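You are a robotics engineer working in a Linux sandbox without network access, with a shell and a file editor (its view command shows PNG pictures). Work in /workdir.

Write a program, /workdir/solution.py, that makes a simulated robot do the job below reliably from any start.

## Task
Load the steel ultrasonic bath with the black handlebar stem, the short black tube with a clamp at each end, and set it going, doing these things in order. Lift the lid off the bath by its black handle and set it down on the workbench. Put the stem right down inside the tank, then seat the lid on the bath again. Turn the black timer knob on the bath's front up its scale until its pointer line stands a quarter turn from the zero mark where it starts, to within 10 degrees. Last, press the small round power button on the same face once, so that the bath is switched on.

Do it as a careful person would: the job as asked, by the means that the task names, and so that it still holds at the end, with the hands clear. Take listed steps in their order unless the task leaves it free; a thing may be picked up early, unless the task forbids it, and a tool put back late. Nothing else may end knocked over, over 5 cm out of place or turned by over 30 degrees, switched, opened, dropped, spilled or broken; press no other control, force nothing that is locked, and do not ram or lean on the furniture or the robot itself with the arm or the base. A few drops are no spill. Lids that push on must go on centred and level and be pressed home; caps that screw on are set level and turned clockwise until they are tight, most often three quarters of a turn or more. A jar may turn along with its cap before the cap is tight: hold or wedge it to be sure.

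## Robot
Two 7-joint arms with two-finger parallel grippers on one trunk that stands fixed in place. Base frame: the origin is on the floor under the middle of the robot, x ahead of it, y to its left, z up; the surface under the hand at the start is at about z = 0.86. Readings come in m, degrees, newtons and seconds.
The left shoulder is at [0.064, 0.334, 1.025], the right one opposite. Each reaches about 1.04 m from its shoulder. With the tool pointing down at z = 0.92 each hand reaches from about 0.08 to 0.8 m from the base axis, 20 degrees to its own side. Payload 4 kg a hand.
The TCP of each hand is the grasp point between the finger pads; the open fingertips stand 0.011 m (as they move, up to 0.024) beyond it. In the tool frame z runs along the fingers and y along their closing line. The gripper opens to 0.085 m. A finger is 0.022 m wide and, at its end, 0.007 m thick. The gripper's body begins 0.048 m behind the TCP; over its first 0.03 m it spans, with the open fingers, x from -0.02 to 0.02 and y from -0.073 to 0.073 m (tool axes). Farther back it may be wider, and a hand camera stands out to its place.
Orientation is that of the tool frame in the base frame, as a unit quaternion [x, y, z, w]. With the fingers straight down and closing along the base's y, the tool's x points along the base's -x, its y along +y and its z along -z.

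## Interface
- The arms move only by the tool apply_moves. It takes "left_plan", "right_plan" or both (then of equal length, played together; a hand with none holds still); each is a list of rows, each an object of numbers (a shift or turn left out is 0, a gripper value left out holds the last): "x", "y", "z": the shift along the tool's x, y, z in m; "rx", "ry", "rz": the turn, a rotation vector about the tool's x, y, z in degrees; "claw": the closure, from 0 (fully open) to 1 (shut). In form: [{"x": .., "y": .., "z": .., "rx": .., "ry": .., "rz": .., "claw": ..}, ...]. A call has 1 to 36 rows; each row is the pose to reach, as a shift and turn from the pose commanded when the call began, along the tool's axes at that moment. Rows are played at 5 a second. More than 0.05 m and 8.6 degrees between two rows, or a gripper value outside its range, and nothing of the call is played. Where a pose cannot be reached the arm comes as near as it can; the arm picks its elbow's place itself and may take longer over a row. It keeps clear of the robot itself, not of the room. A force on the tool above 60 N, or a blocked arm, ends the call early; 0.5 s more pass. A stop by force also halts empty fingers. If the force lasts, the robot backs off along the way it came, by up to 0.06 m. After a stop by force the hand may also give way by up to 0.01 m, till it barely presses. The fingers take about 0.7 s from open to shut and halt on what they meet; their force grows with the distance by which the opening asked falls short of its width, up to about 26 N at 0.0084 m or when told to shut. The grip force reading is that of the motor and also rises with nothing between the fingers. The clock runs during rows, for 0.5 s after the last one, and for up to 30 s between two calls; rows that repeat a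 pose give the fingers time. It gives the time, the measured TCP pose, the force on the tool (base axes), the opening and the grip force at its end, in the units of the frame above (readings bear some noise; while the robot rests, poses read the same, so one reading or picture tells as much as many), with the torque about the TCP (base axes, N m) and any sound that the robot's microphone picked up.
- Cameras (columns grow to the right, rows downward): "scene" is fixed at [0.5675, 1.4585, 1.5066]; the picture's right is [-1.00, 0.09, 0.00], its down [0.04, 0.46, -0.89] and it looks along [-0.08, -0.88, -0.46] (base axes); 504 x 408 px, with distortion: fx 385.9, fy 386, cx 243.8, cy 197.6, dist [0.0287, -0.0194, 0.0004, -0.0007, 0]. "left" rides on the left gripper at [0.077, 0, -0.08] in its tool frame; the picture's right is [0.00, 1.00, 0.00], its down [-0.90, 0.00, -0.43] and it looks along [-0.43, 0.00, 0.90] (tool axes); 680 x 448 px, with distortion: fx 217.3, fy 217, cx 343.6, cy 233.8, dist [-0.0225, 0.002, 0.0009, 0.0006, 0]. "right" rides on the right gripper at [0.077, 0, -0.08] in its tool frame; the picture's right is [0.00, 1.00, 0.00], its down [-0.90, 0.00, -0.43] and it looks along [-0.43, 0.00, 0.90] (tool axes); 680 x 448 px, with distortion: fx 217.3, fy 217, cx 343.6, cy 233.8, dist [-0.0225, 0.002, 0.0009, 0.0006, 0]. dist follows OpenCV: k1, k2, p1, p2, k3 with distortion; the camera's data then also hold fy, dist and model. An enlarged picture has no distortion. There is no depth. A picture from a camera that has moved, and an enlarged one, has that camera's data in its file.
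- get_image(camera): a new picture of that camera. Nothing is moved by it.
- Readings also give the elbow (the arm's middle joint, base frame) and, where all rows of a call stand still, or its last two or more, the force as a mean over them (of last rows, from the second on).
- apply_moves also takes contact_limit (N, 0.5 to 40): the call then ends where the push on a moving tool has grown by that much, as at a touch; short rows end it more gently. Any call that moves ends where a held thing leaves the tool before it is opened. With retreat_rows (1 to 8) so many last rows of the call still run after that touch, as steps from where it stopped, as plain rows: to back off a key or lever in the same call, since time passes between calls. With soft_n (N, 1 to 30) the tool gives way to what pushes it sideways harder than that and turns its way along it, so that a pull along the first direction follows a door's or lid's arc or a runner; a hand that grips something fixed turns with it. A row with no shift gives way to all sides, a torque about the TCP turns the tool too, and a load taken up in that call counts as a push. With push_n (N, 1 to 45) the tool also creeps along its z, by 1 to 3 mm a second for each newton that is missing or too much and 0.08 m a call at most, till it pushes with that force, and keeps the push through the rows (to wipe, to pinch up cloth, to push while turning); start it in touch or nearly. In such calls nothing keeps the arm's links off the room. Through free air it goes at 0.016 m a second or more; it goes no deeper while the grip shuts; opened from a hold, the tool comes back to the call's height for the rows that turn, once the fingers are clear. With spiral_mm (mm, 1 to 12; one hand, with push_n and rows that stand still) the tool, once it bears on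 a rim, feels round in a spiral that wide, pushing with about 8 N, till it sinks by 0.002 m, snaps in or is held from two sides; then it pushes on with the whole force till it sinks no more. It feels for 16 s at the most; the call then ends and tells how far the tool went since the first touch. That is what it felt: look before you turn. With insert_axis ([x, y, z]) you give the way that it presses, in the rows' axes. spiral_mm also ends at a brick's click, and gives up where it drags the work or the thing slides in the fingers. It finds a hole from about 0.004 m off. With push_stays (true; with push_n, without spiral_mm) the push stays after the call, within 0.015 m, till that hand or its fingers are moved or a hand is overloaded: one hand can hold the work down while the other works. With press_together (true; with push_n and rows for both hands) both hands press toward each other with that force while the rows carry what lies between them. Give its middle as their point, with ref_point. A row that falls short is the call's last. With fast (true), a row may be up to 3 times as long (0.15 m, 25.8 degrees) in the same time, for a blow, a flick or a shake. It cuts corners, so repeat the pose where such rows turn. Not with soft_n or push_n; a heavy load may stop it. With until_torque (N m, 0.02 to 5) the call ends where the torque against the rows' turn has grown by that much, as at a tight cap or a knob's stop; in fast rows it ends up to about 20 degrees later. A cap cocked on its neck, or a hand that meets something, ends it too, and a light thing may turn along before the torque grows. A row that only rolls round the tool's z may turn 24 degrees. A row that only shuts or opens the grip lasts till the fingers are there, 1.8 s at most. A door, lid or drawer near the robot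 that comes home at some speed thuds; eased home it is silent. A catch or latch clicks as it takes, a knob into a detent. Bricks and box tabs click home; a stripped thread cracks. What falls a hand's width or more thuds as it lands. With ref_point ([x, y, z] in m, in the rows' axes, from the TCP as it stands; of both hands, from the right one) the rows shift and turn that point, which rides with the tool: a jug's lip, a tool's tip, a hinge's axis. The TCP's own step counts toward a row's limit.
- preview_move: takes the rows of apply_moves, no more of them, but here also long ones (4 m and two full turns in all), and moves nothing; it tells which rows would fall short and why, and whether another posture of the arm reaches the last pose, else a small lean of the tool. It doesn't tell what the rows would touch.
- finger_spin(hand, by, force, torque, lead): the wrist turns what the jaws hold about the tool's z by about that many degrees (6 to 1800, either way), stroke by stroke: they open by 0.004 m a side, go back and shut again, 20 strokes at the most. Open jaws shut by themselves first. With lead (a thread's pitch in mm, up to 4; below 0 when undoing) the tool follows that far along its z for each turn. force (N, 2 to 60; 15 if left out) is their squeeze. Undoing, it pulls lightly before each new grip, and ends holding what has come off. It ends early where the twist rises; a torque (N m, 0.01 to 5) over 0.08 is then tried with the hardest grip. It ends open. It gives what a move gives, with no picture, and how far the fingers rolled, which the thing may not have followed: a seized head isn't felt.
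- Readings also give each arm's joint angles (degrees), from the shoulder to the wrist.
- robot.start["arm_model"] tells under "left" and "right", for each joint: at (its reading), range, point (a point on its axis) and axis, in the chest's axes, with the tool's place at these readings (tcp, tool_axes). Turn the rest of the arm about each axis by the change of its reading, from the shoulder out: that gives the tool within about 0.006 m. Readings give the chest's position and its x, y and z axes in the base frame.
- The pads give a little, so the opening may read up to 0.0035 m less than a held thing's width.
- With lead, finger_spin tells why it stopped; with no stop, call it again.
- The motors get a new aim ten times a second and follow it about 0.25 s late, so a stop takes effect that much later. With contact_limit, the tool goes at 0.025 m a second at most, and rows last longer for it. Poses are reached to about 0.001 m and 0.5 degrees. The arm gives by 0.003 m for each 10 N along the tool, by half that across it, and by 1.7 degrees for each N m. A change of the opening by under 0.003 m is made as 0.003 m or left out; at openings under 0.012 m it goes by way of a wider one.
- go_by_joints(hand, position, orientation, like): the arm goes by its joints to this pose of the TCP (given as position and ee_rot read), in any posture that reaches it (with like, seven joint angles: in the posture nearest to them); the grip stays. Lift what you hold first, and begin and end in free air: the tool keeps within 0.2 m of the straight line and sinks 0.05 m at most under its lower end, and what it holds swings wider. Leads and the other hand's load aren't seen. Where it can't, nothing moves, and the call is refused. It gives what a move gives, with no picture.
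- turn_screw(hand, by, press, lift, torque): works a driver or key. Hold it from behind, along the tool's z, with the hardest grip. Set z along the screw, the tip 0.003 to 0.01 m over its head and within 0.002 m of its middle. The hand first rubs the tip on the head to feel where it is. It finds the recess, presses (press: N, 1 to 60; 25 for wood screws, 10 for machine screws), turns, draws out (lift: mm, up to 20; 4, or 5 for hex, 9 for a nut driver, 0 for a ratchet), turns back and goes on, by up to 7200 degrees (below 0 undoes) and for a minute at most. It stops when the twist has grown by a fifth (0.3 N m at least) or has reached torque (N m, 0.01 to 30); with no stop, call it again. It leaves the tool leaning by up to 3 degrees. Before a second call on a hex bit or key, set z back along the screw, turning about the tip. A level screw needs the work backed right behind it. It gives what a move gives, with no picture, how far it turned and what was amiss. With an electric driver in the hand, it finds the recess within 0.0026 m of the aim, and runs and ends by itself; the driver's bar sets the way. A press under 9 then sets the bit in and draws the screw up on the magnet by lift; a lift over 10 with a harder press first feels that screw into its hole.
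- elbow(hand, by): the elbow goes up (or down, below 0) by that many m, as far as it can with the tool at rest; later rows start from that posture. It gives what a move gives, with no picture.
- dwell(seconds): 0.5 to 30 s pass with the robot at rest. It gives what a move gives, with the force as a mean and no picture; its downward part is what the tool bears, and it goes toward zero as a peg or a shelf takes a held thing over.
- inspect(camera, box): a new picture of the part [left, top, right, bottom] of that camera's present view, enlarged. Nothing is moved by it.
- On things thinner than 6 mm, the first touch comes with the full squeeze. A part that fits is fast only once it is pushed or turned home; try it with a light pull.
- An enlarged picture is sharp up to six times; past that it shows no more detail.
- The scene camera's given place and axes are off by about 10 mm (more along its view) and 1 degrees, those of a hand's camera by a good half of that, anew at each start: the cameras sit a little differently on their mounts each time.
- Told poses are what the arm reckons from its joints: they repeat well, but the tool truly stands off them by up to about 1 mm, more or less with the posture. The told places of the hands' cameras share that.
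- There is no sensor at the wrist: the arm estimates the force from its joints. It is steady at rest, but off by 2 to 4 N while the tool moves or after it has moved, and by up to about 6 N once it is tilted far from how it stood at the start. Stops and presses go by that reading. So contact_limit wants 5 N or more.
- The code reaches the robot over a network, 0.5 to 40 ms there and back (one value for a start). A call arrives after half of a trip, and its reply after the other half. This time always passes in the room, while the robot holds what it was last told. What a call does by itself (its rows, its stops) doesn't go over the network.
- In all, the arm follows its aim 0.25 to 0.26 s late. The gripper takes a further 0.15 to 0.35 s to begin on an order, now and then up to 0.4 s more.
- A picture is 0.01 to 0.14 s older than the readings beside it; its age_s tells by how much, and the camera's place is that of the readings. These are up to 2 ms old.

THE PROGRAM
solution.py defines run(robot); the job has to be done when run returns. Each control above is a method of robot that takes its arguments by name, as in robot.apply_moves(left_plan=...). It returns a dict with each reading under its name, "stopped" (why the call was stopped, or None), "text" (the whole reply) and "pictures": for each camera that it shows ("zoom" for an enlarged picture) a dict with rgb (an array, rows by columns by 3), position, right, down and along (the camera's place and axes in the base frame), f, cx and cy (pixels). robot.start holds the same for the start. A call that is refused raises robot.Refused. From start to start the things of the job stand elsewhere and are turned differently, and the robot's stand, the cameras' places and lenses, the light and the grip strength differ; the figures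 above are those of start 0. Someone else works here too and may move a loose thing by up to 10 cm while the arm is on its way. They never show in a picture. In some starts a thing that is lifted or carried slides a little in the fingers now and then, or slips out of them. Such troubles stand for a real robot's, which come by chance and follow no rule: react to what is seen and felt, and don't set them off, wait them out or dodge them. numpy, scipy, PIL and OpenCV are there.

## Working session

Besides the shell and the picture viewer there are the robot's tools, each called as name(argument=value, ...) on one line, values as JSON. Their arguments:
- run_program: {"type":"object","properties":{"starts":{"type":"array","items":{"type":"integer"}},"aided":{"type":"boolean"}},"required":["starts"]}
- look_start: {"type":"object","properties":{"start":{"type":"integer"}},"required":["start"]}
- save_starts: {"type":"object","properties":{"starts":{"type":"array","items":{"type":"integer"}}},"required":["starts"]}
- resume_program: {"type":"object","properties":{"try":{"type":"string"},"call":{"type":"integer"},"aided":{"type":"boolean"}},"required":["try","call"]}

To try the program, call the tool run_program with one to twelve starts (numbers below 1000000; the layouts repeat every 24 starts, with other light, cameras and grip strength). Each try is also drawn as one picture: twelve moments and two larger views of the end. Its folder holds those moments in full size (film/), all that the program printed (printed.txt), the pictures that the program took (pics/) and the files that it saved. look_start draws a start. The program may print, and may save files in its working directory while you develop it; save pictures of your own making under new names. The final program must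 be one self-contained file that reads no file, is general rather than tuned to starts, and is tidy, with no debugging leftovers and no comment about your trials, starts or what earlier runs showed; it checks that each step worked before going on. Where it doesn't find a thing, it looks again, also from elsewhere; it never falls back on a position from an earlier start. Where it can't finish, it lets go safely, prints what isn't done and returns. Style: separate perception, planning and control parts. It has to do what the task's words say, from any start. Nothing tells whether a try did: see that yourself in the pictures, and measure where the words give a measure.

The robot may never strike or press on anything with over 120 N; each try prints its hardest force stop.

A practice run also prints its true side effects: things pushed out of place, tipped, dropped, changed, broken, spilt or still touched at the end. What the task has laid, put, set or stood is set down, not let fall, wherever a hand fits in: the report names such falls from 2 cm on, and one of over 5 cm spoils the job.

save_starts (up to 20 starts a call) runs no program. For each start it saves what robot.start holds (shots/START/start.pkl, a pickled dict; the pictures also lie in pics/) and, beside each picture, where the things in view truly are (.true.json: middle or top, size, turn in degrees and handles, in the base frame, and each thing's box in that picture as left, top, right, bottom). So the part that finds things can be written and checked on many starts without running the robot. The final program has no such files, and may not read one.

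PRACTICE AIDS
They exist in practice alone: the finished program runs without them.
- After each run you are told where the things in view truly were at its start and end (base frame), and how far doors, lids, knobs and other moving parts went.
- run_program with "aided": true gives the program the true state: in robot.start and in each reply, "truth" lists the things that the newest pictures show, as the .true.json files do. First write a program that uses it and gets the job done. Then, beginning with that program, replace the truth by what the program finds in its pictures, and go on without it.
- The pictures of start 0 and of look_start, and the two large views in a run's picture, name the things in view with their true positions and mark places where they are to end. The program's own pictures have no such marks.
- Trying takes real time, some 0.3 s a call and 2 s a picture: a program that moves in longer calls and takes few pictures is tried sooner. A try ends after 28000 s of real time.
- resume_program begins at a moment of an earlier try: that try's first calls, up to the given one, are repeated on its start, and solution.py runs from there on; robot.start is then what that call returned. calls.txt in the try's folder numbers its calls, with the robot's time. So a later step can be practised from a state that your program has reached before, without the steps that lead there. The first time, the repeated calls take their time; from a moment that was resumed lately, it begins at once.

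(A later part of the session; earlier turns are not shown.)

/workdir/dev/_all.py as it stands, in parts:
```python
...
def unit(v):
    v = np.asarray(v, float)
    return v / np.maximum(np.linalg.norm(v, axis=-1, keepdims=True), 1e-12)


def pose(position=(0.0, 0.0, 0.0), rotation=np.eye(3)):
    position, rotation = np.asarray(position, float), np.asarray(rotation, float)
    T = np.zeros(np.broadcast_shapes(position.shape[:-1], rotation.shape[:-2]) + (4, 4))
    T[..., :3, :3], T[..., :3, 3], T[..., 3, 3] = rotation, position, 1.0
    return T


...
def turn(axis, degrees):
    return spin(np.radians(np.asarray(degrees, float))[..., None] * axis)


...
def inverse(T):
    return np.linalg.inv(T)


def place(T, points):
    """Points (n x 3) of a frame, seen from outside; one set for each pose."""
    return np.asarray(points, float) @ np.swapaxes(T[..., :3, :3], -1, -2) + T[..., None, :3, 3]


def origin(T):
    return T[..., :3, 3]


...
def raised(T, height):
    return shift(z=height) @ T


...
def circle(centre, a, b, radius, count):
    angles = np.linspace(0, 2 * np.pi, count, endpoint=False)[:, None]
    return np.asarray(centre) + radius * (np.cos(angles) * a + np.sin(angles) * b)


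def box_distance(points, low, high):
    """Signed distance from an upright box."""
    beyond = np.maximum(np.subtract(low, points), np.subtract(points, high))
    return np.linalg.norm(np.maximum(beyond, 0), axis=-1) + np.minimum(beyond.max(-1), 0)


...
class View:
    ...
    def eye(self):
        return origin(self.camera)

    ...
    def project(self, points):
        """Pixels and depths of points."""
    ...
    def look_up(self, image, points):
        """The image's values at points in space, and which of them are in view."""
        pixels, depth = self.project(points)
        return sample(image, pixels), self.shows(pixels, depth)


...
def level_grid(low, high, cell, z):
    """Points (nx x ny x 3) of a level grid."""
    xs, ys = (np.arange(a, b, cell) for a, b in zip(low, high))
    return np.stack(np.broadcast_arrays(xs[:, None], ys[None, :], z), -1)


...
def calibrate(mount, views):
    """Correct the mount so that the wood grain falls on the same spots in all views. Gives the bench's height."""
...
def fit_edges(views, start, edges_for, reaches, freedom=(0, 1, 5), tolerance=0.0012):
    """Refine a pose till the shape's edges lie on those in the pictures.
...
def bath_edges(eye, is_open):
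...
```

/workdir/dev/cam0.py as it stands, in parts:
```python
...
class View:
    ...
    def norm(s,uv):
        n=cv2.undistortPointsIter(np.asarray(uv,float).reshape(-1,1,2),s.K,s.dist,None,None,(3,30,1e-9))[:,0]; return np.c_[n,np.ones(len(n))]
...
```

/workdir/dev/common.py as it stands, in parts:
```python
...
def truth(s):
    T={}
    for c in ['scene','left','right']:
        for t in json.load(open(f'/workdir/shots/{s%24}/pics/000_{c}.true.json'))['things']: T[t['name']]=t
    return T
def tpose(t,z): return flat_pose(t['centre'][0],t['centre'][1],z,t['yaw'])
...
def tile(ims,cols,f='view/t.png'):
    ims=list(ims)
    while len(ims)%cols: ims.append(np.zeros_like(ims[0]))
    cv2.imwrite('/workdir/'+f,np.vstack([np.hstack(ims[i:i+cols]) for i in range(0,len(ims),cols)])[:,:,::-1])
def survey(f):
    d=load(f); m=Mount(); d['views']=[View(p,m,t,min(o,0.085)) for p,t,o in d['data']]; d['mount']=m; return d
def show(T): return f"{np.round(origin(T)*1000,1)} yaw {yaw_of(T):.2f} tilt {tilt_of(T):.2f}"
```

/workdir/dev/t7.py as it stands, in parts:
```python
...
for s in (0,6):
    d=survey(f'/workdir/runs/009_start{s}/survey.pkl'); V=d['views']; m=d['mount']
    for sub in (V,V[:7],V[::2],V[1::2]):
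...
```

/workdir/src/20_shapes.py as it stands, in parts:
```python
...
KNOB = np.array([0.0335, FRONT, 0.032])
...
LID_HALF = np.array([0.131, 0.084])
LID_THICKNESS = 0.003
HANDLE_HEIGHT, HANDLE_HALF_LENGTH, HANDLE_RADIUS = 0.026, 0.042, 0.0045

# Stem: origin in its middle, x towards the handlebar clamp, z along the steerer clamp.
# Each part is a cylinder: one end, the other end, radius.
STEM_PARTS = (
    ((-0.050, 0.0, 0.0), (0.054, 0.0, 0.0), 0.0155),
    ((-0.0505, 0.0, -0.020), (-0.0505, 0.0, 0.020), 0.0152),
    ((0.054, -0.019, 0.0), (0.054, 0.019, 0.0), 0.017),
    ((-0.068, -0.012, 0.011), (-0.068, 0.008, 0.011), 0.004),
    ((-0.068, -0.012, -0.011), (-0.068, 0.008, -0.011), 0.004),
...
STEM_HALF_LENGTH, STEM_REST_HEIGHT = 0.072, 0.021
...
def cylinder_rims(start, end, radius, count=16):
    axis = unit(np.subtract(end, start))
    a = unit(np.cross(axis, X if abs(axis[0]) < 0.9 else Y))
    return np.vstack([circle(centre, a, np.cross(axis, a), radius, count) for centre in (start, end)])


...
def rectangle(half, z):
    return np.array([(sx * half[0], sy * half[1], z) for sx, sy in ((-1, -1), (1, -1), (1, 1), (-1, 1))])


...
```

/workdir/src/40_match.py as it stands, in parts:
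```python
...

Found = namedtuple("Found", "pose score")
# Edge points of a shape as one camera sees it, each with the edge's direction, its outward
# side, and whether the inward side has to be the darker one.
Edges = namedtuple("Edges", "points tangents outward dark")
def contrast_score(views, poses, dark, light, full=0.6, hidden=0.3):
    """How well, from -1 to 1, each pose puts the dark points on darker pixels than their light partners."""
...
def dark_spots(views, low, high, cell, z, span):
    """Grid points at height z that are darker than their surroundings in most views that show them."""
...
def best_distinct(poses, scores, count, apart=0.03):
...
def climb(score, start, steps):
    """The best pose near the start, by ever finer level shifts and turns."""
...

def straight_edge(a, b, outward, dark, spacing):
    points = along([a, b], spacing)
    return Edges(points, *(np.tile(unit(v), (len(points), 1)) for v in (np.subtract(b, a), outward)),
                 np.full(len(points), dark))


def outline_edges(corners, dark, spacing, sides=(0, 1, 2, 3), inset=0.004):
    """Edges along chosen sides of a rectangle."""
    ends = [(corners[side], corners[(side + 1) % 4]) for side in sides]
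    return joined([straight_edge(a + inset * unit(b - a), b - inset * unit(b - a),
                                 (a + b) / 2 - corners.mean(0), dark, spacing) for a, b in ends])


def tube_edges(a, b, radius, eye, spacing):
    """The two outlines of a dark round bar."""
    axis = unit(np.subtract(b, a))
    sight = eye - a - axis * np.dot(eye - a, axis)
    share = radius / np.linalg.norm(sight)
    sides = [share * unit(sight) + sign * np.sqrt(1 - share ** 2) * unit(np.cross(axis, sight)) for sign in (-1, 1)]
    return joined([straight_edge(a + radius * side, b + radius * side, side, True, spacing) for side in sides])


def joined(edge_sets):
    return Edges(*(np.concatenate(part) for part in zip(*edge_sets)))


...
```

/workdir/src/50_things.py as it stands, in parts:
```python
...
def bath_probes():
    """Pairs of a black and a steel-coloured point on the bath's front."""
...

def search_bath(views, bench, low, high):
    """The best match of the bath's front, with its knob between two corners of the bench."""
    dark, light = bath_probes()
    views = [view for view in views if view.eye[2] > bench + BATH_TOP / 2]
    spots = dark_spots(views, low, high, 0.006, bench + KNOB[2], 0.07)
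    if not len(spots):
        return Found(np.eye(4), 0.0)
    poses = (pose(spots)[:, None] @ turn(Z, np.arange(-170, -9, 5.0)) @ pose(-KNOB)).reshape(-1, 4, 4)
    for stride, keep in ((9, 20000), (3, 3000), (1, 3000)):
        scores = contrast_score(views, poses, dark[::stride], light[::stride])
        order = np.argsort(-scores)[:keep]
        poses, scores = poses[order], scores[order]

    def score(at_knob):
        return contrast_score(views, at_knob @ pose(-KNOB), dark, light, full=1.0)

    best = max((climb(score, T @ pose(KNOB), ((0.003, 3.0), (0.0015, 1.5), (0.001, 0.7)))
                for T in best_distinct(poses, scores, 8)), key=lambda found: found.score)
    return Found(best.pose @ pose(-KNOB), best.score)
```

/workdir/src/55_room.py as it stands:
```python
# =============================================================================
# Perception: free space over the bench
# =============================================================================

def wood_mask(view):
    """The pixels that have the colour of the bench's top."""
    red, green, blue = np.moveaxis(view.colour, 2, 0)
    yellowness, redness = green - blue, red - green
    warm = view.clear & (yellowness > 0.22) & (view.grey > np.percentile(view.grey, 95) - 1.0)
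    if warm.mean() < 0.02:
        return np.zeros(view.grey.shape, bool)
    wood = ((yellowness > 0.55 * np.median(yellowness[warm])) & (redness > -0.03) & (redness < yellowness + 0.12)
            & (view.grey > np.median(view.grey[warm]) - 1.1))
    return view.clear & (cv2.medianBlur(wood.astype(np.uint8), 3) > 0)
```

View /workdir/view/t.png

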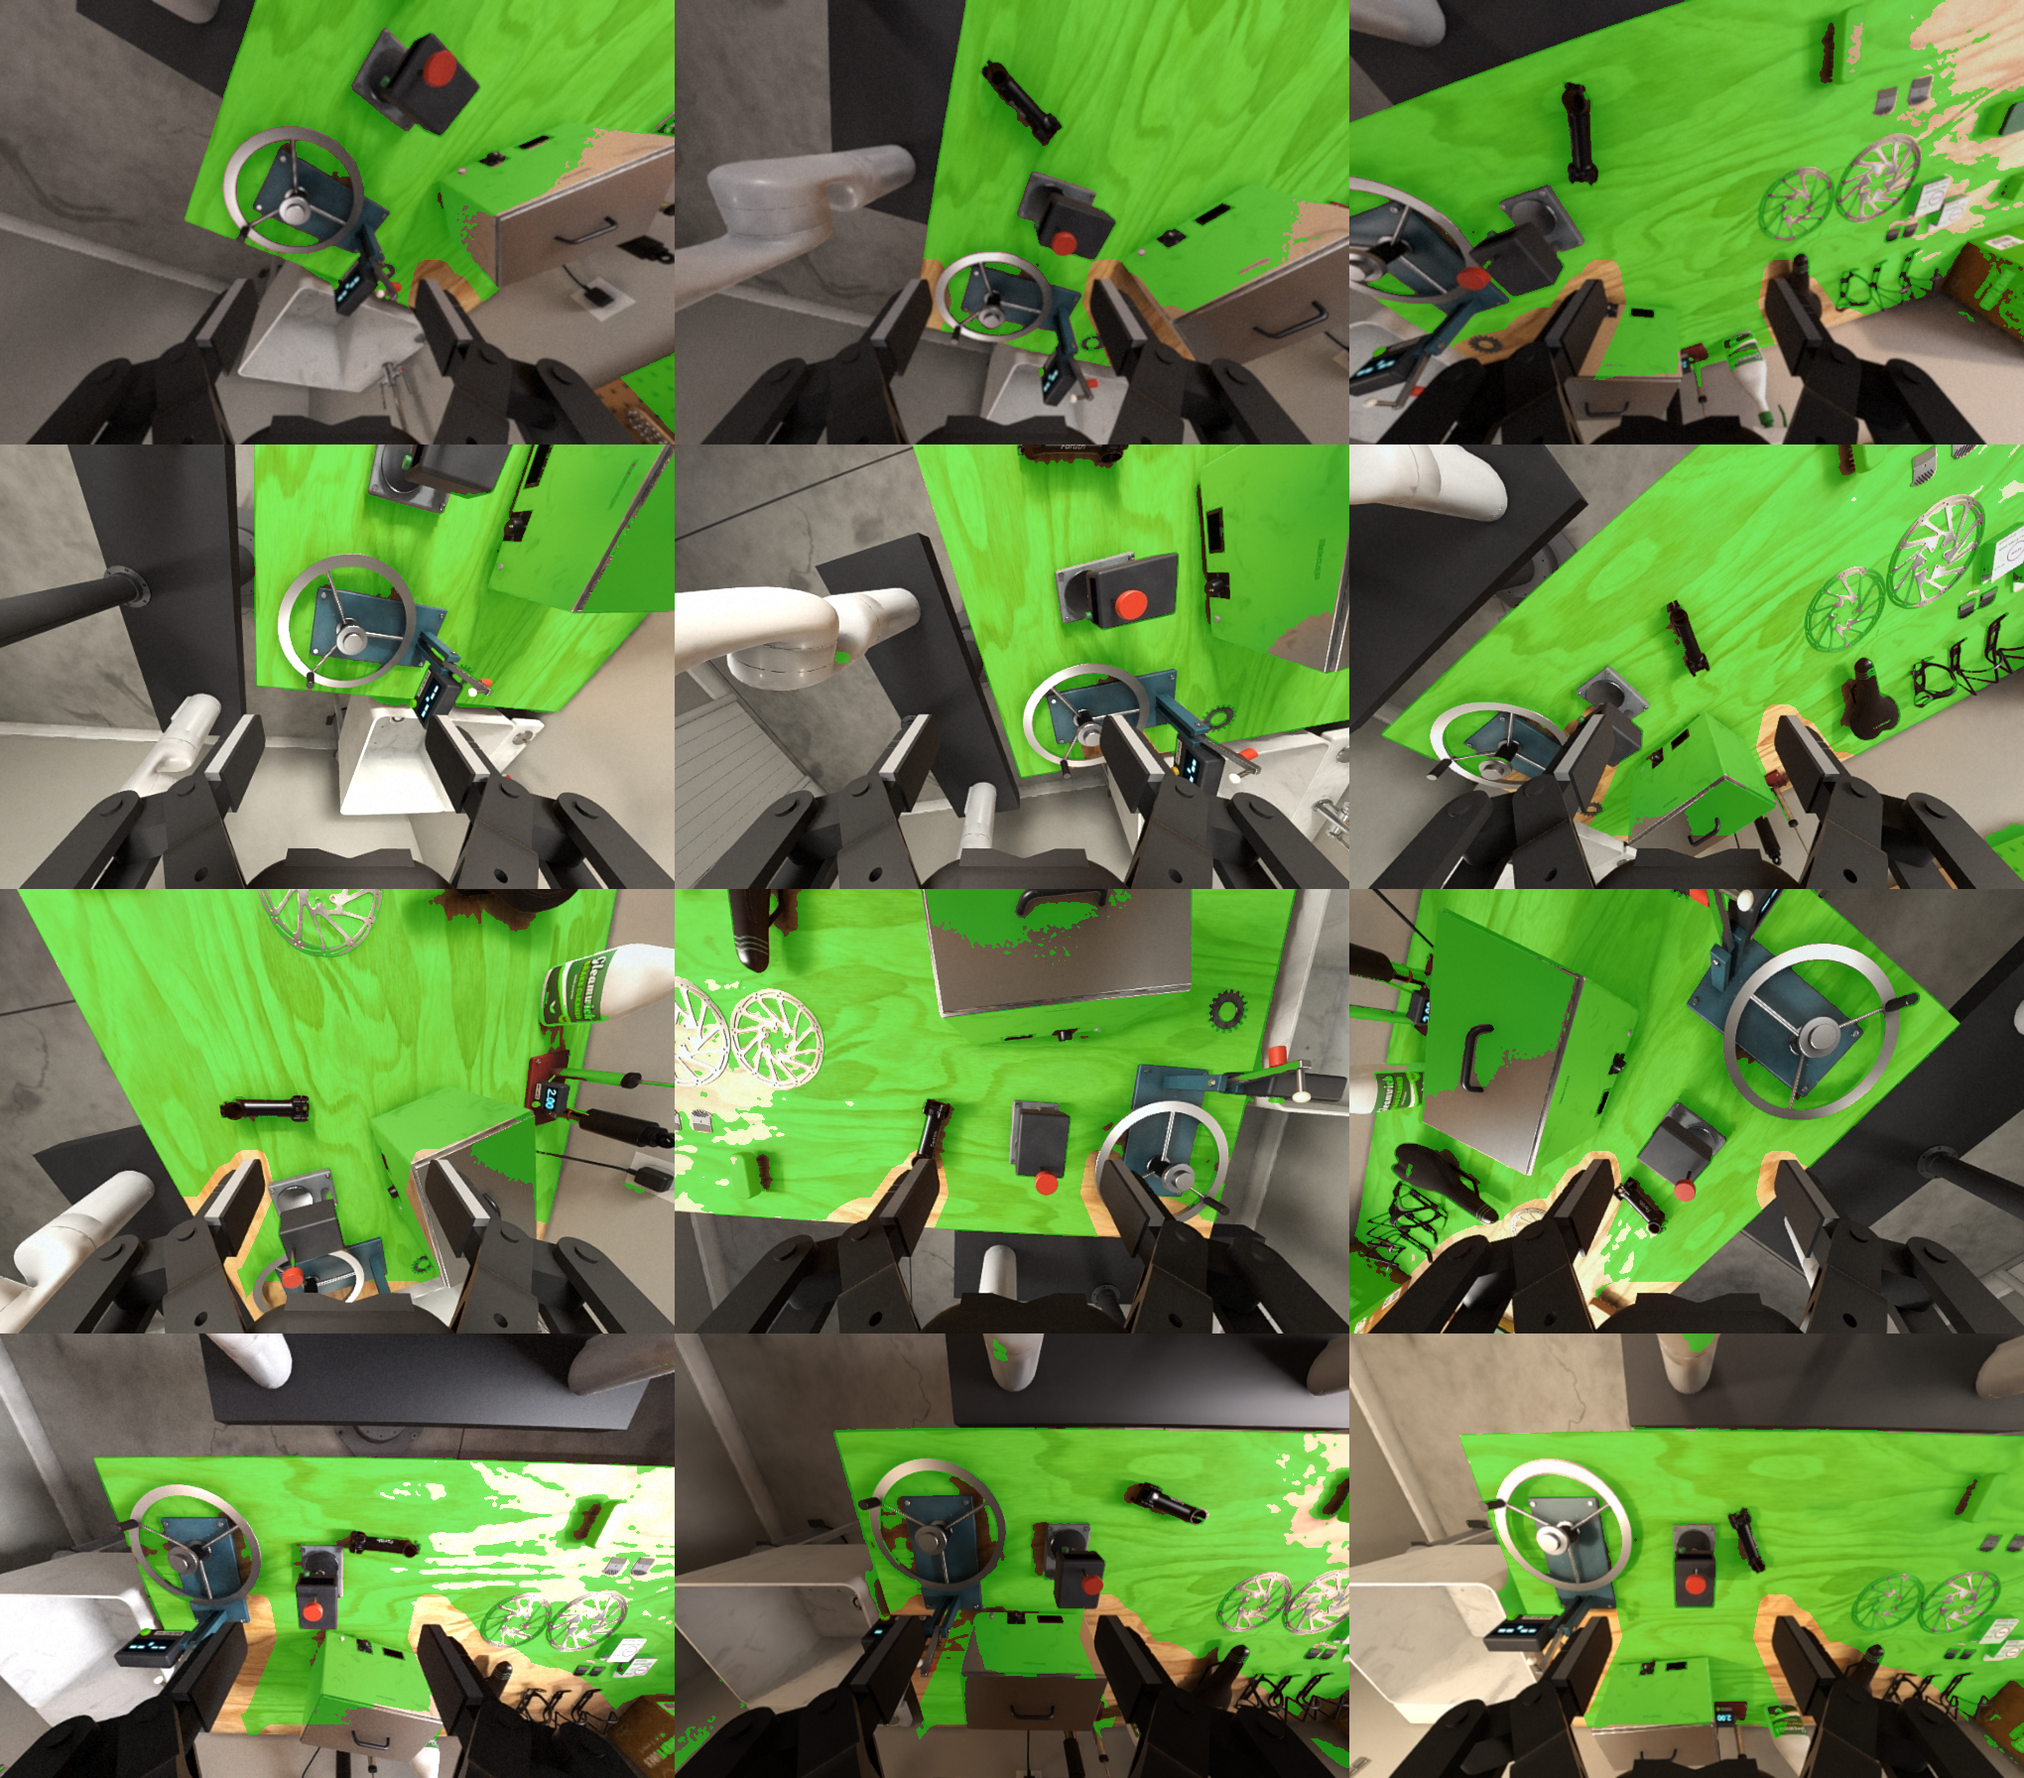

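```bash
cd /workdir && cat >> src/55_room.py <<'E'
def bench_outline(wood):
    """The pixels that have the bench behind them."""
    count, labels, stats, _ = cv2.connectedComponentsWithStats(wood.astype(np.uint8))
    large = (stats[:, cv2.CC_STAT_AREA] > 0.01 * wood.size) & (np.arange(count) > 0)
    outline = np.zeros(wood.shape, np.uint8)
    if large.any():
        cv2.fillConvexPoly(outline, cv2.convexHull(cv2.findNonZero(large[labels].astype(np.uint8))), 1)
    return cv2.erode(outline, np.ones((9, 9)))


class Room:
    """What stands on the bench, carved out of a block of cells by every view that sees wood through them."""

    CELL, FINE, HEIGHT = 0.008, 0.002, 0.26

    def __init__(self, bench, low, high):
        self.bench, self.low, self.high = bench, np.array(low), np.array(high)
        heights = bench + np.arange(self.CELL / 2, self.HEIGHT, self.CELL)
        self.cells = np.stack([level_grid(low, high, self.CELL, z) for z in heights], 2).astype(np.float32)
        self.doubts = np.zeros(self.cells.shape[:3], np.int16)  # below zero where the cell is known to be free
        self.top = level_grid(low, high, self.FINE, bench)
        self.slants = np.full((2,) + self.top.shape[:2], 1.2, np.float32)  # of the two steepest looks at the top
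        self.clean = np.zeros((2,) + self.top.shape[:2], bool)

    def add(self, view):
        wood = wood_mask(view)
        verdict = np.where(cv2.erode(wood.astype(np.uint8), np.ones((3, 3))), -1, bench_outline(wood).astype(int))
        undecided = self.doubts >= 0
        verdicts, seen = view.look_up(verdict.astype(np.float32), self.cells[undecided])
        self.doubts[undecided] = np.where(seen & (verdicts < -0.9), -1, self.doubts[undecided] + (seen & (verdicts > 0)))
        if wood.any():
            self._add_top(view, wood | (view.grey > np.median(view.grey[wood])))

    def _add_top(self, view, wood):
        layers, seen = view.look_up(np.dstack([view.grey, wood.astype(np.float32)]), self.top)
        step = ndimage.morphological_gradient(layers[..., 0], 3)
        clean = (layers[..., 1] > 0.5) & (step < 0.33)
        slant = np.linalg.norm(self.top[..., :2] - view.eye[:2], axis=-1) / (view.eye[2] - self.bench)
        slants = np.concatenate([self.slants, np.where(ndimage.binary_erosion(seen), slant, 9.0)[None]])
        order = np.argsort(slants, axis=0, kind="stable")[:2]
        self.slants = np.take_along_axis(slants, order, 0)
        self.clean = np.take_along_axis(np.concatenate([self.clean, clean[None]]), order, 0)

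    def leave_out(self, T, low, high):
        """Forget what lies in a box of the frame T: a thing that is reckoned with by its own shape."""
        self.doubts[box_distance(place(inverse(T), self.cells.reshape(-1, 3)), low, high).reshape(self.doubts.shape) < 0] = -1

    def clutter_distance(self):
        """A function that gives the distance of points from the things on the bench."""
        filled = self.doubts >= 2
        labels, _ = ndimage.label(filled, np.ones((3, 3, 3)))
        standing = np.isin(labels, np.unique(labels[:, :, :3])) & filled
        field = (ndimage.distance_transform_edt(~standing) - ndimage.distance_transform_edt(standing)) * self.CELL

        def distance(points):
            index = (points - self.cells[0, 0, 0]) / self.CELL
            return ndimage.map_coordinates(field, np.moveaxis(index, -1, 0), order=1, mode="constant", cval=0.1)
        return distance

    def bare_distance(self):
        """A function that gives how far points lie inside the bare parts of the bench's top."""
        labels, _ = ndimage.label(~self.clean.all(axis=0), np.ones((3, 3)))
        taken = (labels > 0) & (np.bincount(labels.ravel())[labels] > 25)
        field = ndimage.distance_transform_edt(~taken) * self.FINE

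        def distance(points):
            index = (points[..., :2] - self.low) / self.FINE
            return ndimage.map_coordinates(field, np.moveaxis(index, -1, 0), order=0, mode="constant", cval=0.0)
        return distance


E
cat > dev/t10.py <<'E'
from common import *
ims=[]
for s in (0,6):
    d=survey(f'/workdir/runs/009_start{s}/survey.pkl'); V=d['views'][:7]; z=calibrate(d['mount'],V)
    b=fit_edges(V,d['rough'],lambda e:bath_edges(e,False),(0.015,0.008,0.004,0.002)); print(show(b.pose),b.score,z)
    y=origin(b.pose)[1]; t=time.time()
    R=Room(z,(0.12,y-0.45),(1.0,y+0.7))
    for v in V: R.add(v)
    print(time.time()-t)
    R.leave_out(b.pose,(-0.16,-0.118,-1),(0.16,0.118,1))
    f=R.clutter_distance(); g=R.bare_distance(); print(time.time()-t)
    occ=f(R.cells)<=0
    h=(occ*np.arange(1,occ.shape[2]+1)).max(2)
    im=cv2.applyColorMap((h*255/occ.shape[2]).astype(np.uint8),cv2.COLORMAP_TURBO)[:,:,::-1]
    im=cv2.resize(im,R.top.shape[1::-1],interpolation=cv2.INTER_NEAREST)
    k=g(R.top); im2=np.repeat((np.clip(k/0.1,0,1)*200+55*(k>0)).astype(np.uint8)[...,None],3,2)
    o,_=V[2].look_up(V[2].rgb,R.top)
    ims+=[im,im2,o]
tile([cv2.resize(i,(575,440)) for i in ims],3)
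E
python3 dev/t10.py
```

```text
[ 752.3 -279.6  860. ] yaw -122.87 tilt 0.00 0.7821576763485477 0.8601204405311627
1.4700591564178467
1.7914693355560303
[741.9 292.2 860. ] yaw -79.08 tilt 0.00 0.702846975088968 0.8599388021501378
1.1251981258392334
1.3289363384246826
```

View /workdir/view/t.png

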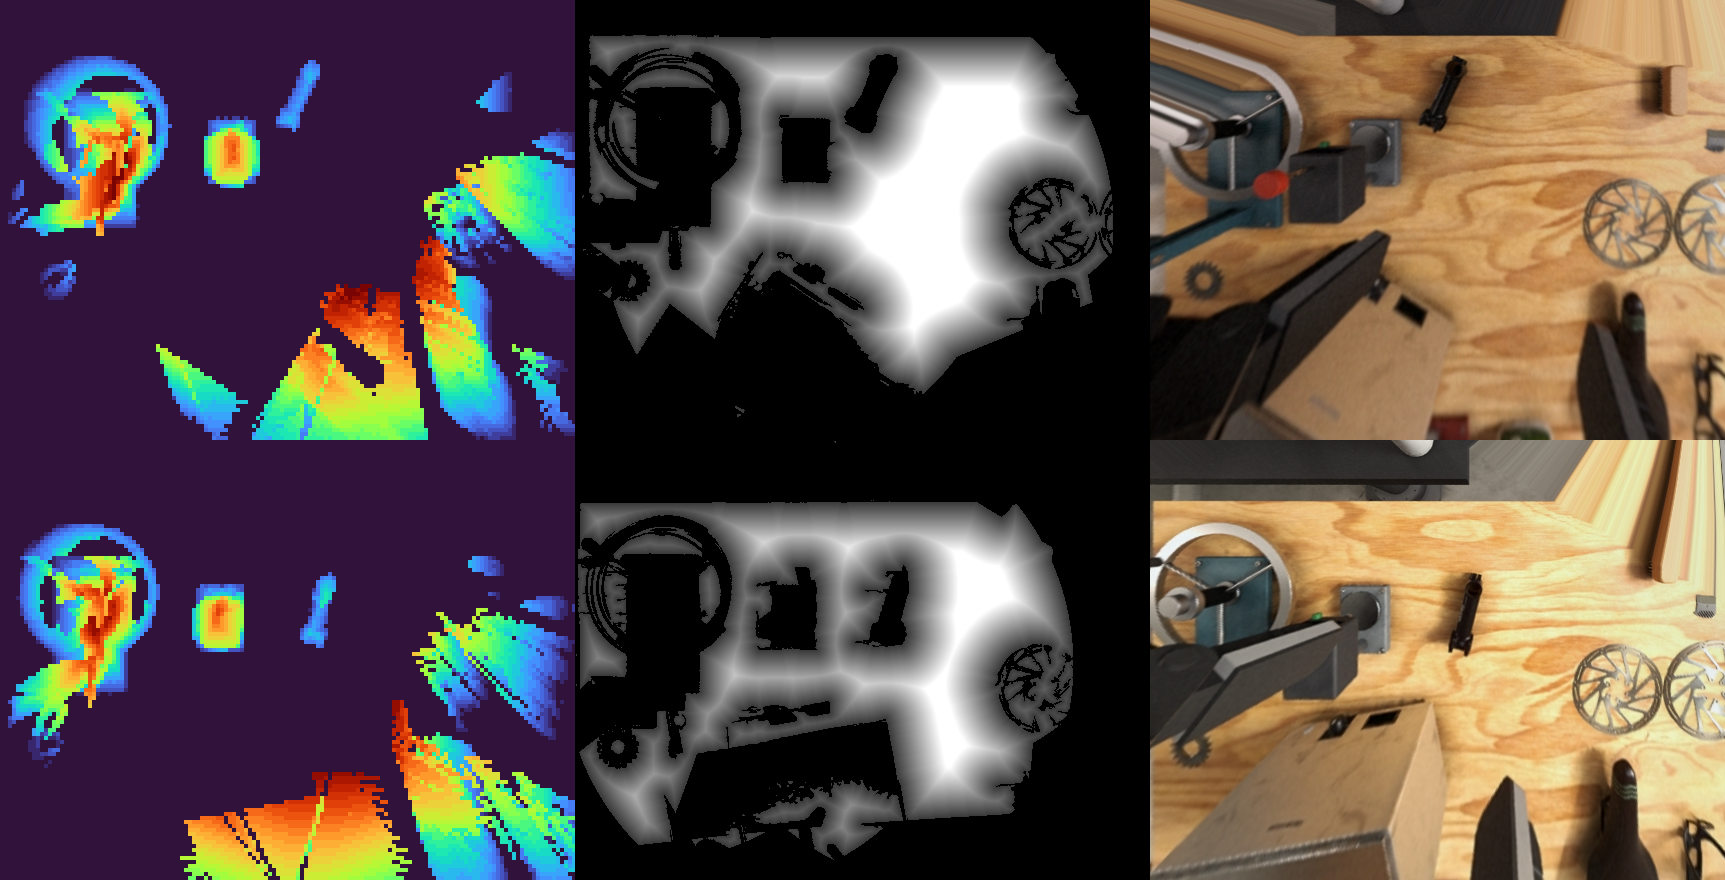

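```bash
cd /workdir && python3 - <<'E'
import re
s=open('src/40_match.py').read()
a=s.index('def tube_edges'); b=s.index('def joined')
s=s[:a]+'''def silhouette_edges(cylinders, eye, spacing, grain=0.0004):
    """The outline of a dark thing made of cylinders, as seen from the eye."""
    hulls = [cylinder_rims(*cylinder, count=20) for cylinder in cylinders]
    middle = np.vstack(hulls).mean(0)
    ahead = unit(middle - eye)
    right = unit(np.cross(ahead, np.eye(3)[np.argmin(np.abs(ahead))]))
    axes, focal = np.array([right, np.cross(ahead, right), ahead]), np.linalg.norm(middle - eye) / grain

    def flatten(points):
        local = (points - eye) @ axes.T
        return focal * local[:, :2] / np.maximum(local[:, 2:], 0.01), local[:, 2]

    corner = flatten(np.vstack(hulls))[0].min(0) - 12
    mask = np.zeros((np.ptp(flatten(np.vstack(hulls))[0], axis=0)[::-1] + 24).astype(int), np.uint8)
    for hull in hulls:
        cv2.fillConvexPoly(mask, cv2.convexHull(np.rint(flatten(hull)[0] - corner).astype(np.int32)), 1)
    contour = np.vstack(cv2.findContours(mask, cv2.RETR_EXTERNAL, cv2.CHAIN_APPROX_NONE)[0])[::int(spacing / grain), 0]
    slopes = np.gradient(cv2.GaussianBlur(mask.astype(np.float32), (0, 0), 3))
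    outward = -unit(np.stack([slope[contour[:, 1], contour[:, 0]] for slope in slopes[::-1]], -1))
    pixels, depths = flatten(np.vstack([np.linspace(*np.split(hull, 2), 12).reshape(-1, 3) for hull in hulls]))
    depth = depths[np.argmin(np.linalg.norm((contour + corner)[:, None] - pixels, axis=-1), axis=1)]
    points = eye + (np.c_[(contour + corner) / focal, np.ones(len(depth))] * depth[:, None]) @ axes
    return Edges(points, (outward[:, ::-1] * (-1, 1)) @ axes[:2], outward @ axes[:2], np.ones(len(points), bool))


'''+s[b:]
s=s.replace('''def straight_edge(''','''def search_level(views, spots, yaws, dark, light, count):
    """The few best places of a shape among the given spots and turns."""
    if not len(spots):
        return []
    poses = (pose(spots)[:, None] @ turn(Z, yaws)).reshape(-1, 4, 4)
    for stride, keep in ((9, 12000), (3, 2000), (1, 2000)):
        scores = contrast_score(views, poses, dark[::stride], light[::stride])
        order = np.argsort(-scores)[:keep]
        poses, scores = poses[order], scores[order]
    return sorted((climb(lambda near: contrast_score(views, near, dark, light, full=1.0), T,
                         ((0.003, 3.0), (0.0015, 1.5), (0.001, 0.7)))
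                   for T in best_distinct(poses, scores, count)), key=lambda found: -found.score)


def straight_edge(''')
open('src/40_match.py','w').write(s)
s=open('src/50_things.py').read()
a=s.index('def search_bath')
s=s[:a]+'''def search_bath(views, bench, low, high):
    """The best match of the bath's front, with its knob between two corners of the bench."""
    dark, light = bath_probes()
    spots = dark_spots(views, low, high, 0.006, bench + KNOB[2], 0.07)
    finds = search_level(views, spots, np.arange(-170, -9, 5.0), dark - KNOB, light - KNOB, 8)
    return Found(finds[0].pose @ pose(-KNOB), finds[0].score) if finds else NOTHING


# =============================================================================
# Perception: the stem
# =============================================================================

def stem_probes():
    """Pairs of a point on the stem and one beside it, the same for either way round."""
    dark = [(x, 0.009 * side, 0) for x in np.linspace(-0.05, 0.05, 7) for side in (-1, 1)]
    light = [(x, 0.03 * side, 0) for x in np.linspace(-0.05, 0.05, 7) for side in (-1, 1)]
    for end, y in product((-1, 1), (-1, 0, 1)):
        dark.append((0.06 * end, 0.007 * y, 0))
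        light.append(((0.094 - 0.008 * abs(y)) * end, 0.02 * y, 0))
    order = np.arange(len(dark)) * 7 % len(dark)
    return np.array(dark)[order], np.array(light)[order]


def stem_edges(eye):
    return silhouette_edges(STEM_PARTS, eye, 0.003)


def search_stem(views, height, low, high):
    """The stem, lying on a level surface at this height."""
    spots = dark_spots(views, low, high, 0.006, height + STEM_REST_HEIGHT, 0.07)
    finds = search_level(views, spots, np.arange(0, 180, 10.0), *stem_probes(), 6)
    fits = [fit_edges(views, find.pose @ turn(Z, flip), stem_edges, (0.008, 0.004, 0.003))
            for find in finds[:2] if find.score > 0.6 for flip in (0, 180)]
    return max(fits, key=lambda found: found.score, default=NOTHING)


# =============================================================================
# Perception: the lid
# =============================================================================

def lid_probes():
    """Pairs of a point on the handle and one on the plate beside it."""
    xs = np.linspace(-0.036, 0.036, 7)
    dark = [(x, 0, 0) for x in xs for _ in (-1, 1)]
    light = [(x, 0.013 * side, 0) for x in xs for side in (-1, 1)]
    for end, y in product((-1, 1), (-1, 0, 1)):
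        dark.append((0.03 * end, 0, 0))
        light.append((0.075 * end, 0.012 * y, 0))
    order = np.arange(len(dark)) * 7 % len(dark)
    return np.array(dark)[order], np.array(light)[order]


def lid_edges(eye):
    return joined([silhouette_edges(HANDLE_PARTS, eye, 0.003),
                   outline_edges(rectangle(LID_HALF, LID_THICKNESS), False, 0.006, inset=0.008)])


def search_lid(views, height, low, high):
    """The lid, lying on a level surface at this height."""
    spots = dark_spots(views, low, high, 0.004, height + HANDLE_HEIGHT, 0.03)
    finds = search_level(views, spots, np.arange(-180, 0, 6.0), *lid_probes(), 6)
    fits = [fit_edges(views, raised(find.pose, -HANDLE_HEIGHT), lid_edges, (0.012, 0.006, 0.003))
            for find in finds if find.score > 0.35]
    return max(fits, key=lambda found: found.score, default=NOTHING)


'''
open('src/50_things.py','w').write(s)
s=open('src/40_match.py').read()
s=s.replace('''Found = namedtuple("Found", "pose score")
''','''Found = namedtuple("Found", "pose score")
NOTHING = Found(np.eye(4), 0.0)
''')
open('src/40_match.py','w').write(s)
s=open('src/20_shapes.py').read()
s=s.replace('''0.026, 0.042, 0.0045
''','''0.026, 0.042, 0.0045
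HANDLE_CORNERS = [(side * x, 0.0, z) for side in (-1, 1) for x, z in
                  ((HANDLE_HALF_LENGTH, 0.005), (HANDLE_HALF_LENGTH, 0.019), (0.035, HANDLE_HEIGHT))[::-side]]
HANDLE_PARTS = tuple((a, b, HANDLE_RADIUS) for a, b in zip(HANDLE_CORNERS[:-1], HANDLE_CORNERS[1:]))
''')
open('src/20_shapes.py','w').write(s)
E
cat >> dev/common.py <<'E'
def overlay(v,T,edges_for,half=0.1,size=440,g=0.6):
    c,d=v.project(origin(T)); r=half*v.focal[0]/d; sc=size/(2*r)
    M=np.array([[sc,0,size/2-sc*c[0]],[0,sc,size/2-sc*c[1]]])
    im=cv2.warpAffine((255*(v.rgb/255.)**g).astype(np.uint8),M,(size,size),flags=cv2.INTER_CUBIC)
    e=edges_for(place(inverse(T),[v.eye])[0]); uv,dd=v.project(place(T,e.points)); uv=uv*sc+M[:,2]
    for u in uv[dd>0.01]:
        if abs(u).max()<5000: cv2.circle(im,tuple(int(round(k)) for k in u),1,(0,255,0),-1)
    return im
E
cat > dev/t11.py <<'E'
from common import *
ims=[]
for s in (0,6):
    d=survey(f'/workdir/runs/009_start{s}/survey.pkl'); V=d['views'][:7]; z=calibrate(d['mount'],V)
    b=fit_edges(V,d['rough'],lambda e:bath_edges(e,False),(0.015,0.008,0.004,0.002)); y=origin(b.pose)[1]
    t=time.time(); f=search_stem(V,z,(0.2,y-0.4),(0.8,y+0.6)); print('stem',show(f.pose),f.score,time.time()-t, truth(s)['handlebar stem'])
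    for k in range(7): 
        g=search_stem([V[k]],z,(0.2,y-0.4),(0.8,y+0.6)); o=fit_edges([V[k]],f.pose@turn(Z,180),stem_edges,(0.008,0.004,0.003)); print('  ',k,show(g.pose),round(g.score,2),round(o.score,2))
    ims+=[overlay(V[k],f.pose,stem_edges) for k in (1,2,3,4)]
    t=time.time(); l=search_lid(V,z+0.18,(0.5,y-0.2),(0.95,y+0.2)); print('lid',show(l.pose),l.score,time.time()-t,truth(s)['bath lid'])
    ims+=[overlay(V[k],l.pose,lid_edges,0.16) for k in (0,1,4,5)]
tile(ims,4)
E
python3 dev/t11.py
```

```text
stem [ 305.2 -131.7  881.1] yaw -24.52 tilt 0.00 0.7791411042944786 2.5737884044647217 {'name': 'handlebar stem', 'centre': [0.304, -0.13, 0.881], 'size': [0.144, 0.041, 0.042], 'yaw': -25.0, 'tilt': 0, 'foot_top_z': [0.86, 0.902], 'box': [360, 132, 411, 211]}
   0 [ 572.7 -579.9  881.1] yaw -50.49 tilt 0.00 0.52 0.0
   1 [ 305.  -131.9  881.1] yaw -24.46 tilt 0.00 0.88 0.5
   2 [ 305.  -131.3  881.1] yaw -24.36 tilt 0.00 0.84 0.45
   3 [ 305.2 -132.2  881.1] yaw -25.25 tilt 0.00 0.95 0.55
   4 [ 315.9 -134.6  881.1] yaw -27.04 tilt 0.00 0.56 0.55
   5 [ 306.1 -132.1  881.1] yaw -24.39 tilt 0.00 0.77 0.33
   6 [ 421.2 -240.   881.1] yaw 179.28 tilt 0.00 0.57 0.51
lid [ 747.7 -287.6 1040.1] yaw -123.36 tilt 0.00 0.3931203931203931 2.4014463424682617 {'name': 'bath lid', 'centre': [0.752, -0.279, 1.056], 'size': [0.262, 0.168, 0.031], 'yaw': -123.0, 'tilt': 0, 'foot_top_z': [1.04, 1.071], 'handles': [[0.752, -0.279, 1.066]], 'box': [241, 354, 385, 428]}
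stem [455.5 480.3 880.9] yaw -13.80 tilt 0.00 0.72 2.7309699058532715 {'name': 'handlebar stem', 'centre': [0.453, 0.48, 0.881], 'size': [0.144, 0.041, 0.042], 'yaw': -14.0, 'tilt': 0, 'foot_top_z': [0.86, 0.902]}
   0 [655.1 292.  880.9] yaw 100.34 tilt 0.00 0.6 0.0
   1 [617.1 -37.4 880.9] yaw 130.15 tilt 0.00 0.45 0.73
   2 [454.5 480.2 880.9] yaw -13.73 tilt 0.00 0.67 0.4
   3 [455.7 480.3 880.9] yaw -13.54 tilt 0.00 0.83 0.47
   4 [458.5 467.3 880.9] yaw 173.04 tilt 0.00 0.6 0.66
   5 [451.5 466.1 880.9] yaw -27.30 tilt 0.00 0.53 0.44
   6 [616.  -61.  880.9] yaw 84.25 tilt 0.00 0.43 0.0
lid [ 738.6  288.1 1039.9] yaw -80.87 tilt 0.00 0.3814866760168303 2.3721935749053955 {'name': 'bath lid', 'centre': [0.74, 0.293, 1.056], 'size': [0.262, 0.168, 0.031], 'yaw': -79.0, 'tilt': 0, 'foot_top_z': [1.04, 1.071], 'handles': [[0.74, 0.293, 1.066]], 'box': [637, 407, 704, 461]}
```

View /workdir/view/t.png

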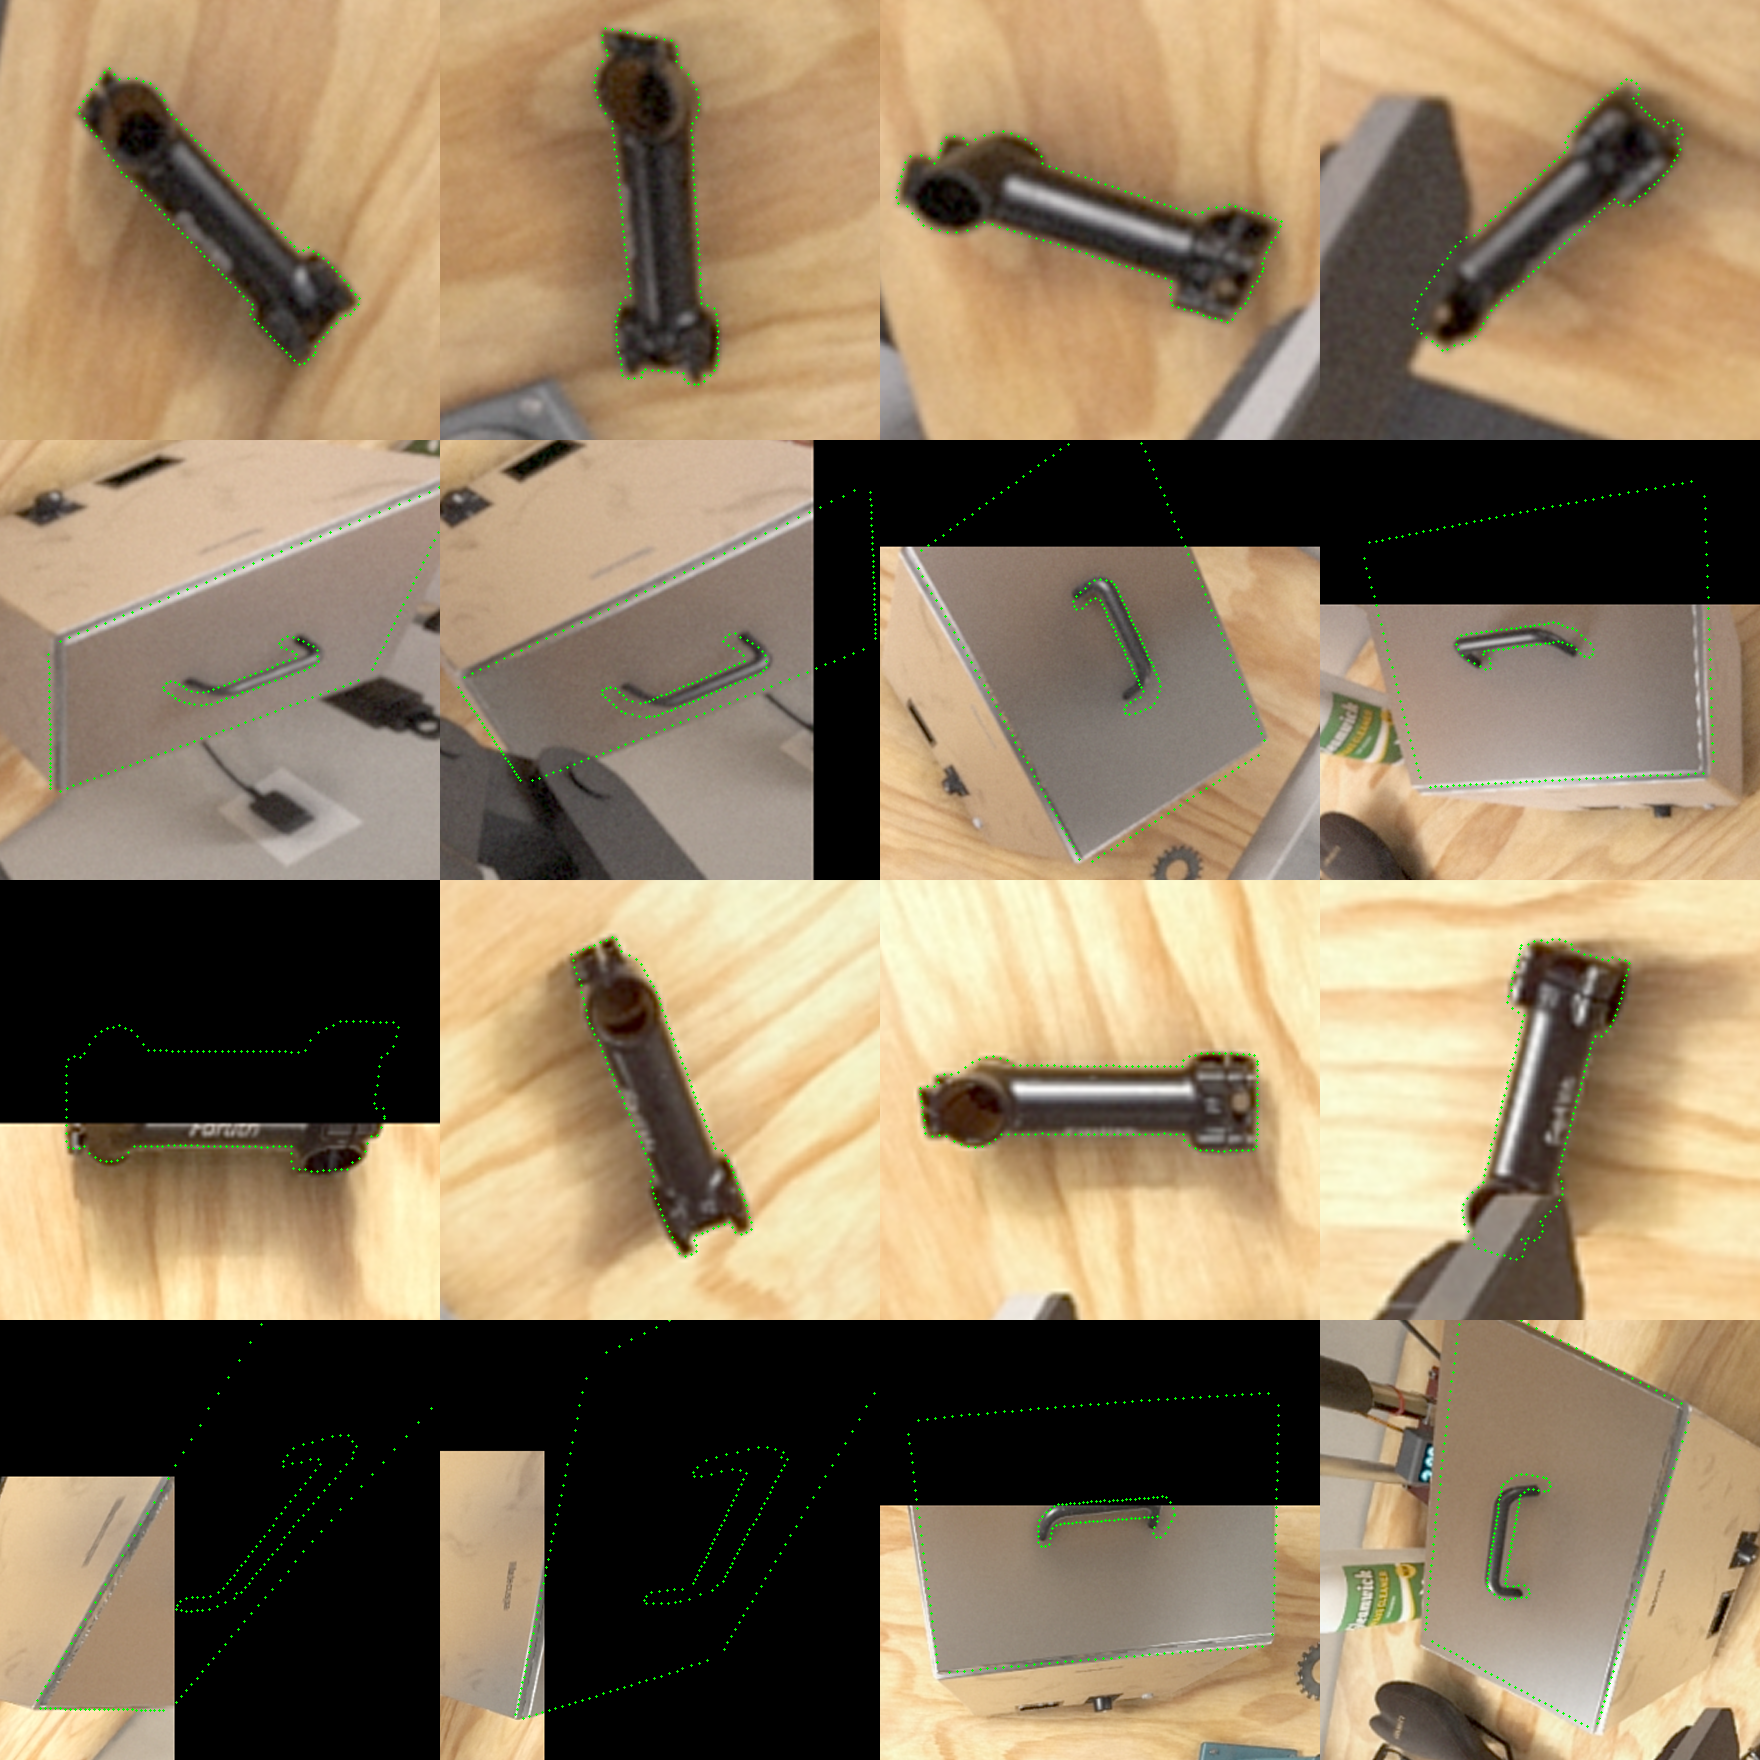

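```bash
cd /workdir && cat > dev/t12.py <<'E'
from common import *
import _all
D=[]
for s in (0,6):
    d=survey(f'/workdir/runs/009_start{s}/survey.pkl'); V=d['views'][:7]; z=calibrate(d['mount'],V); D.append((V,tpose(truth(s)['bath lid'],1.04)))
def parts(L,H,r,b):
    C=[(-L,0,0.004)]+[(-L+b-b*np.cos(a),0,H-b+b*np.sin(a)) for a in np.radians([0,45,90])]
    C=C+[(-x,y,z) for x,y,z in C[::-1]]
    return tuple((a,c,r) for a,c in zip(C[:-1],C[1:]))
p=np.array([0.0375,0.026,0.0045,0.011])
def sc(p):
    P=parts(*p); return [fit_edges(V,T,lambda e:silhouette_edges(P,e,0.003),(0.004,0.003),tolerance=0.0007) for V,T in D]
for i,vals in enumerate([(0.036,0.037,0.038,0.039),(0.024,0.025,0.026,0.027),(0.0035,0.004,0.0045,0.005),(0.008,0.011,0.014)]):
    r=[]
    for v in vals:
        q=p.copy(); q[i]=v; r.append(np.mean([f.score for f in sc(q)]))
    p[i]=vals[np.argmax(r)]; print(vals,np.round(r,2))
F=sc(p); ims=[]; P=parts(*p)
for (V,T),f in zip(D,F):
    print(show(f.pose),show(T),f.score)
    ims+=[overlay(V[k],f.pose,lambda e:joined([silhouette_edges(P,e,0.003),outline_edges(rectangle(LID_HALF,LID_THICKNESS),False,0.006)]),0.15,600) for k in (4,5)]
tile(ims,2)
E
python3 dev/t12.py
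```

```text
(0.036, 0.037, 0.038, 0.039) [0.45 0.48 0.49 0.45]
(0.024, 0.025, 0.026, 0.027) [0.42 0.47 0.49 0.46]
(0.0035, 0.004, 0.0045, 0.005) [0.49 0.55 0.49 0.32]
(0.008, 0.011, 0.014) [0.51 0.55 0.5 ]
[ 753.2 -280.1 1040. ] yaw -123.25 tilt 0.00 [ 752. -279. 1040.] yaw -123.00 tilt 0.00 0.5179153094462541
[ 741.7  293.1 1040. ] yaw -79.63 tilt 0.00 [ 740.  293. 1040.] yaw -79.00 tilt 0.00 0.5842105263157895
```

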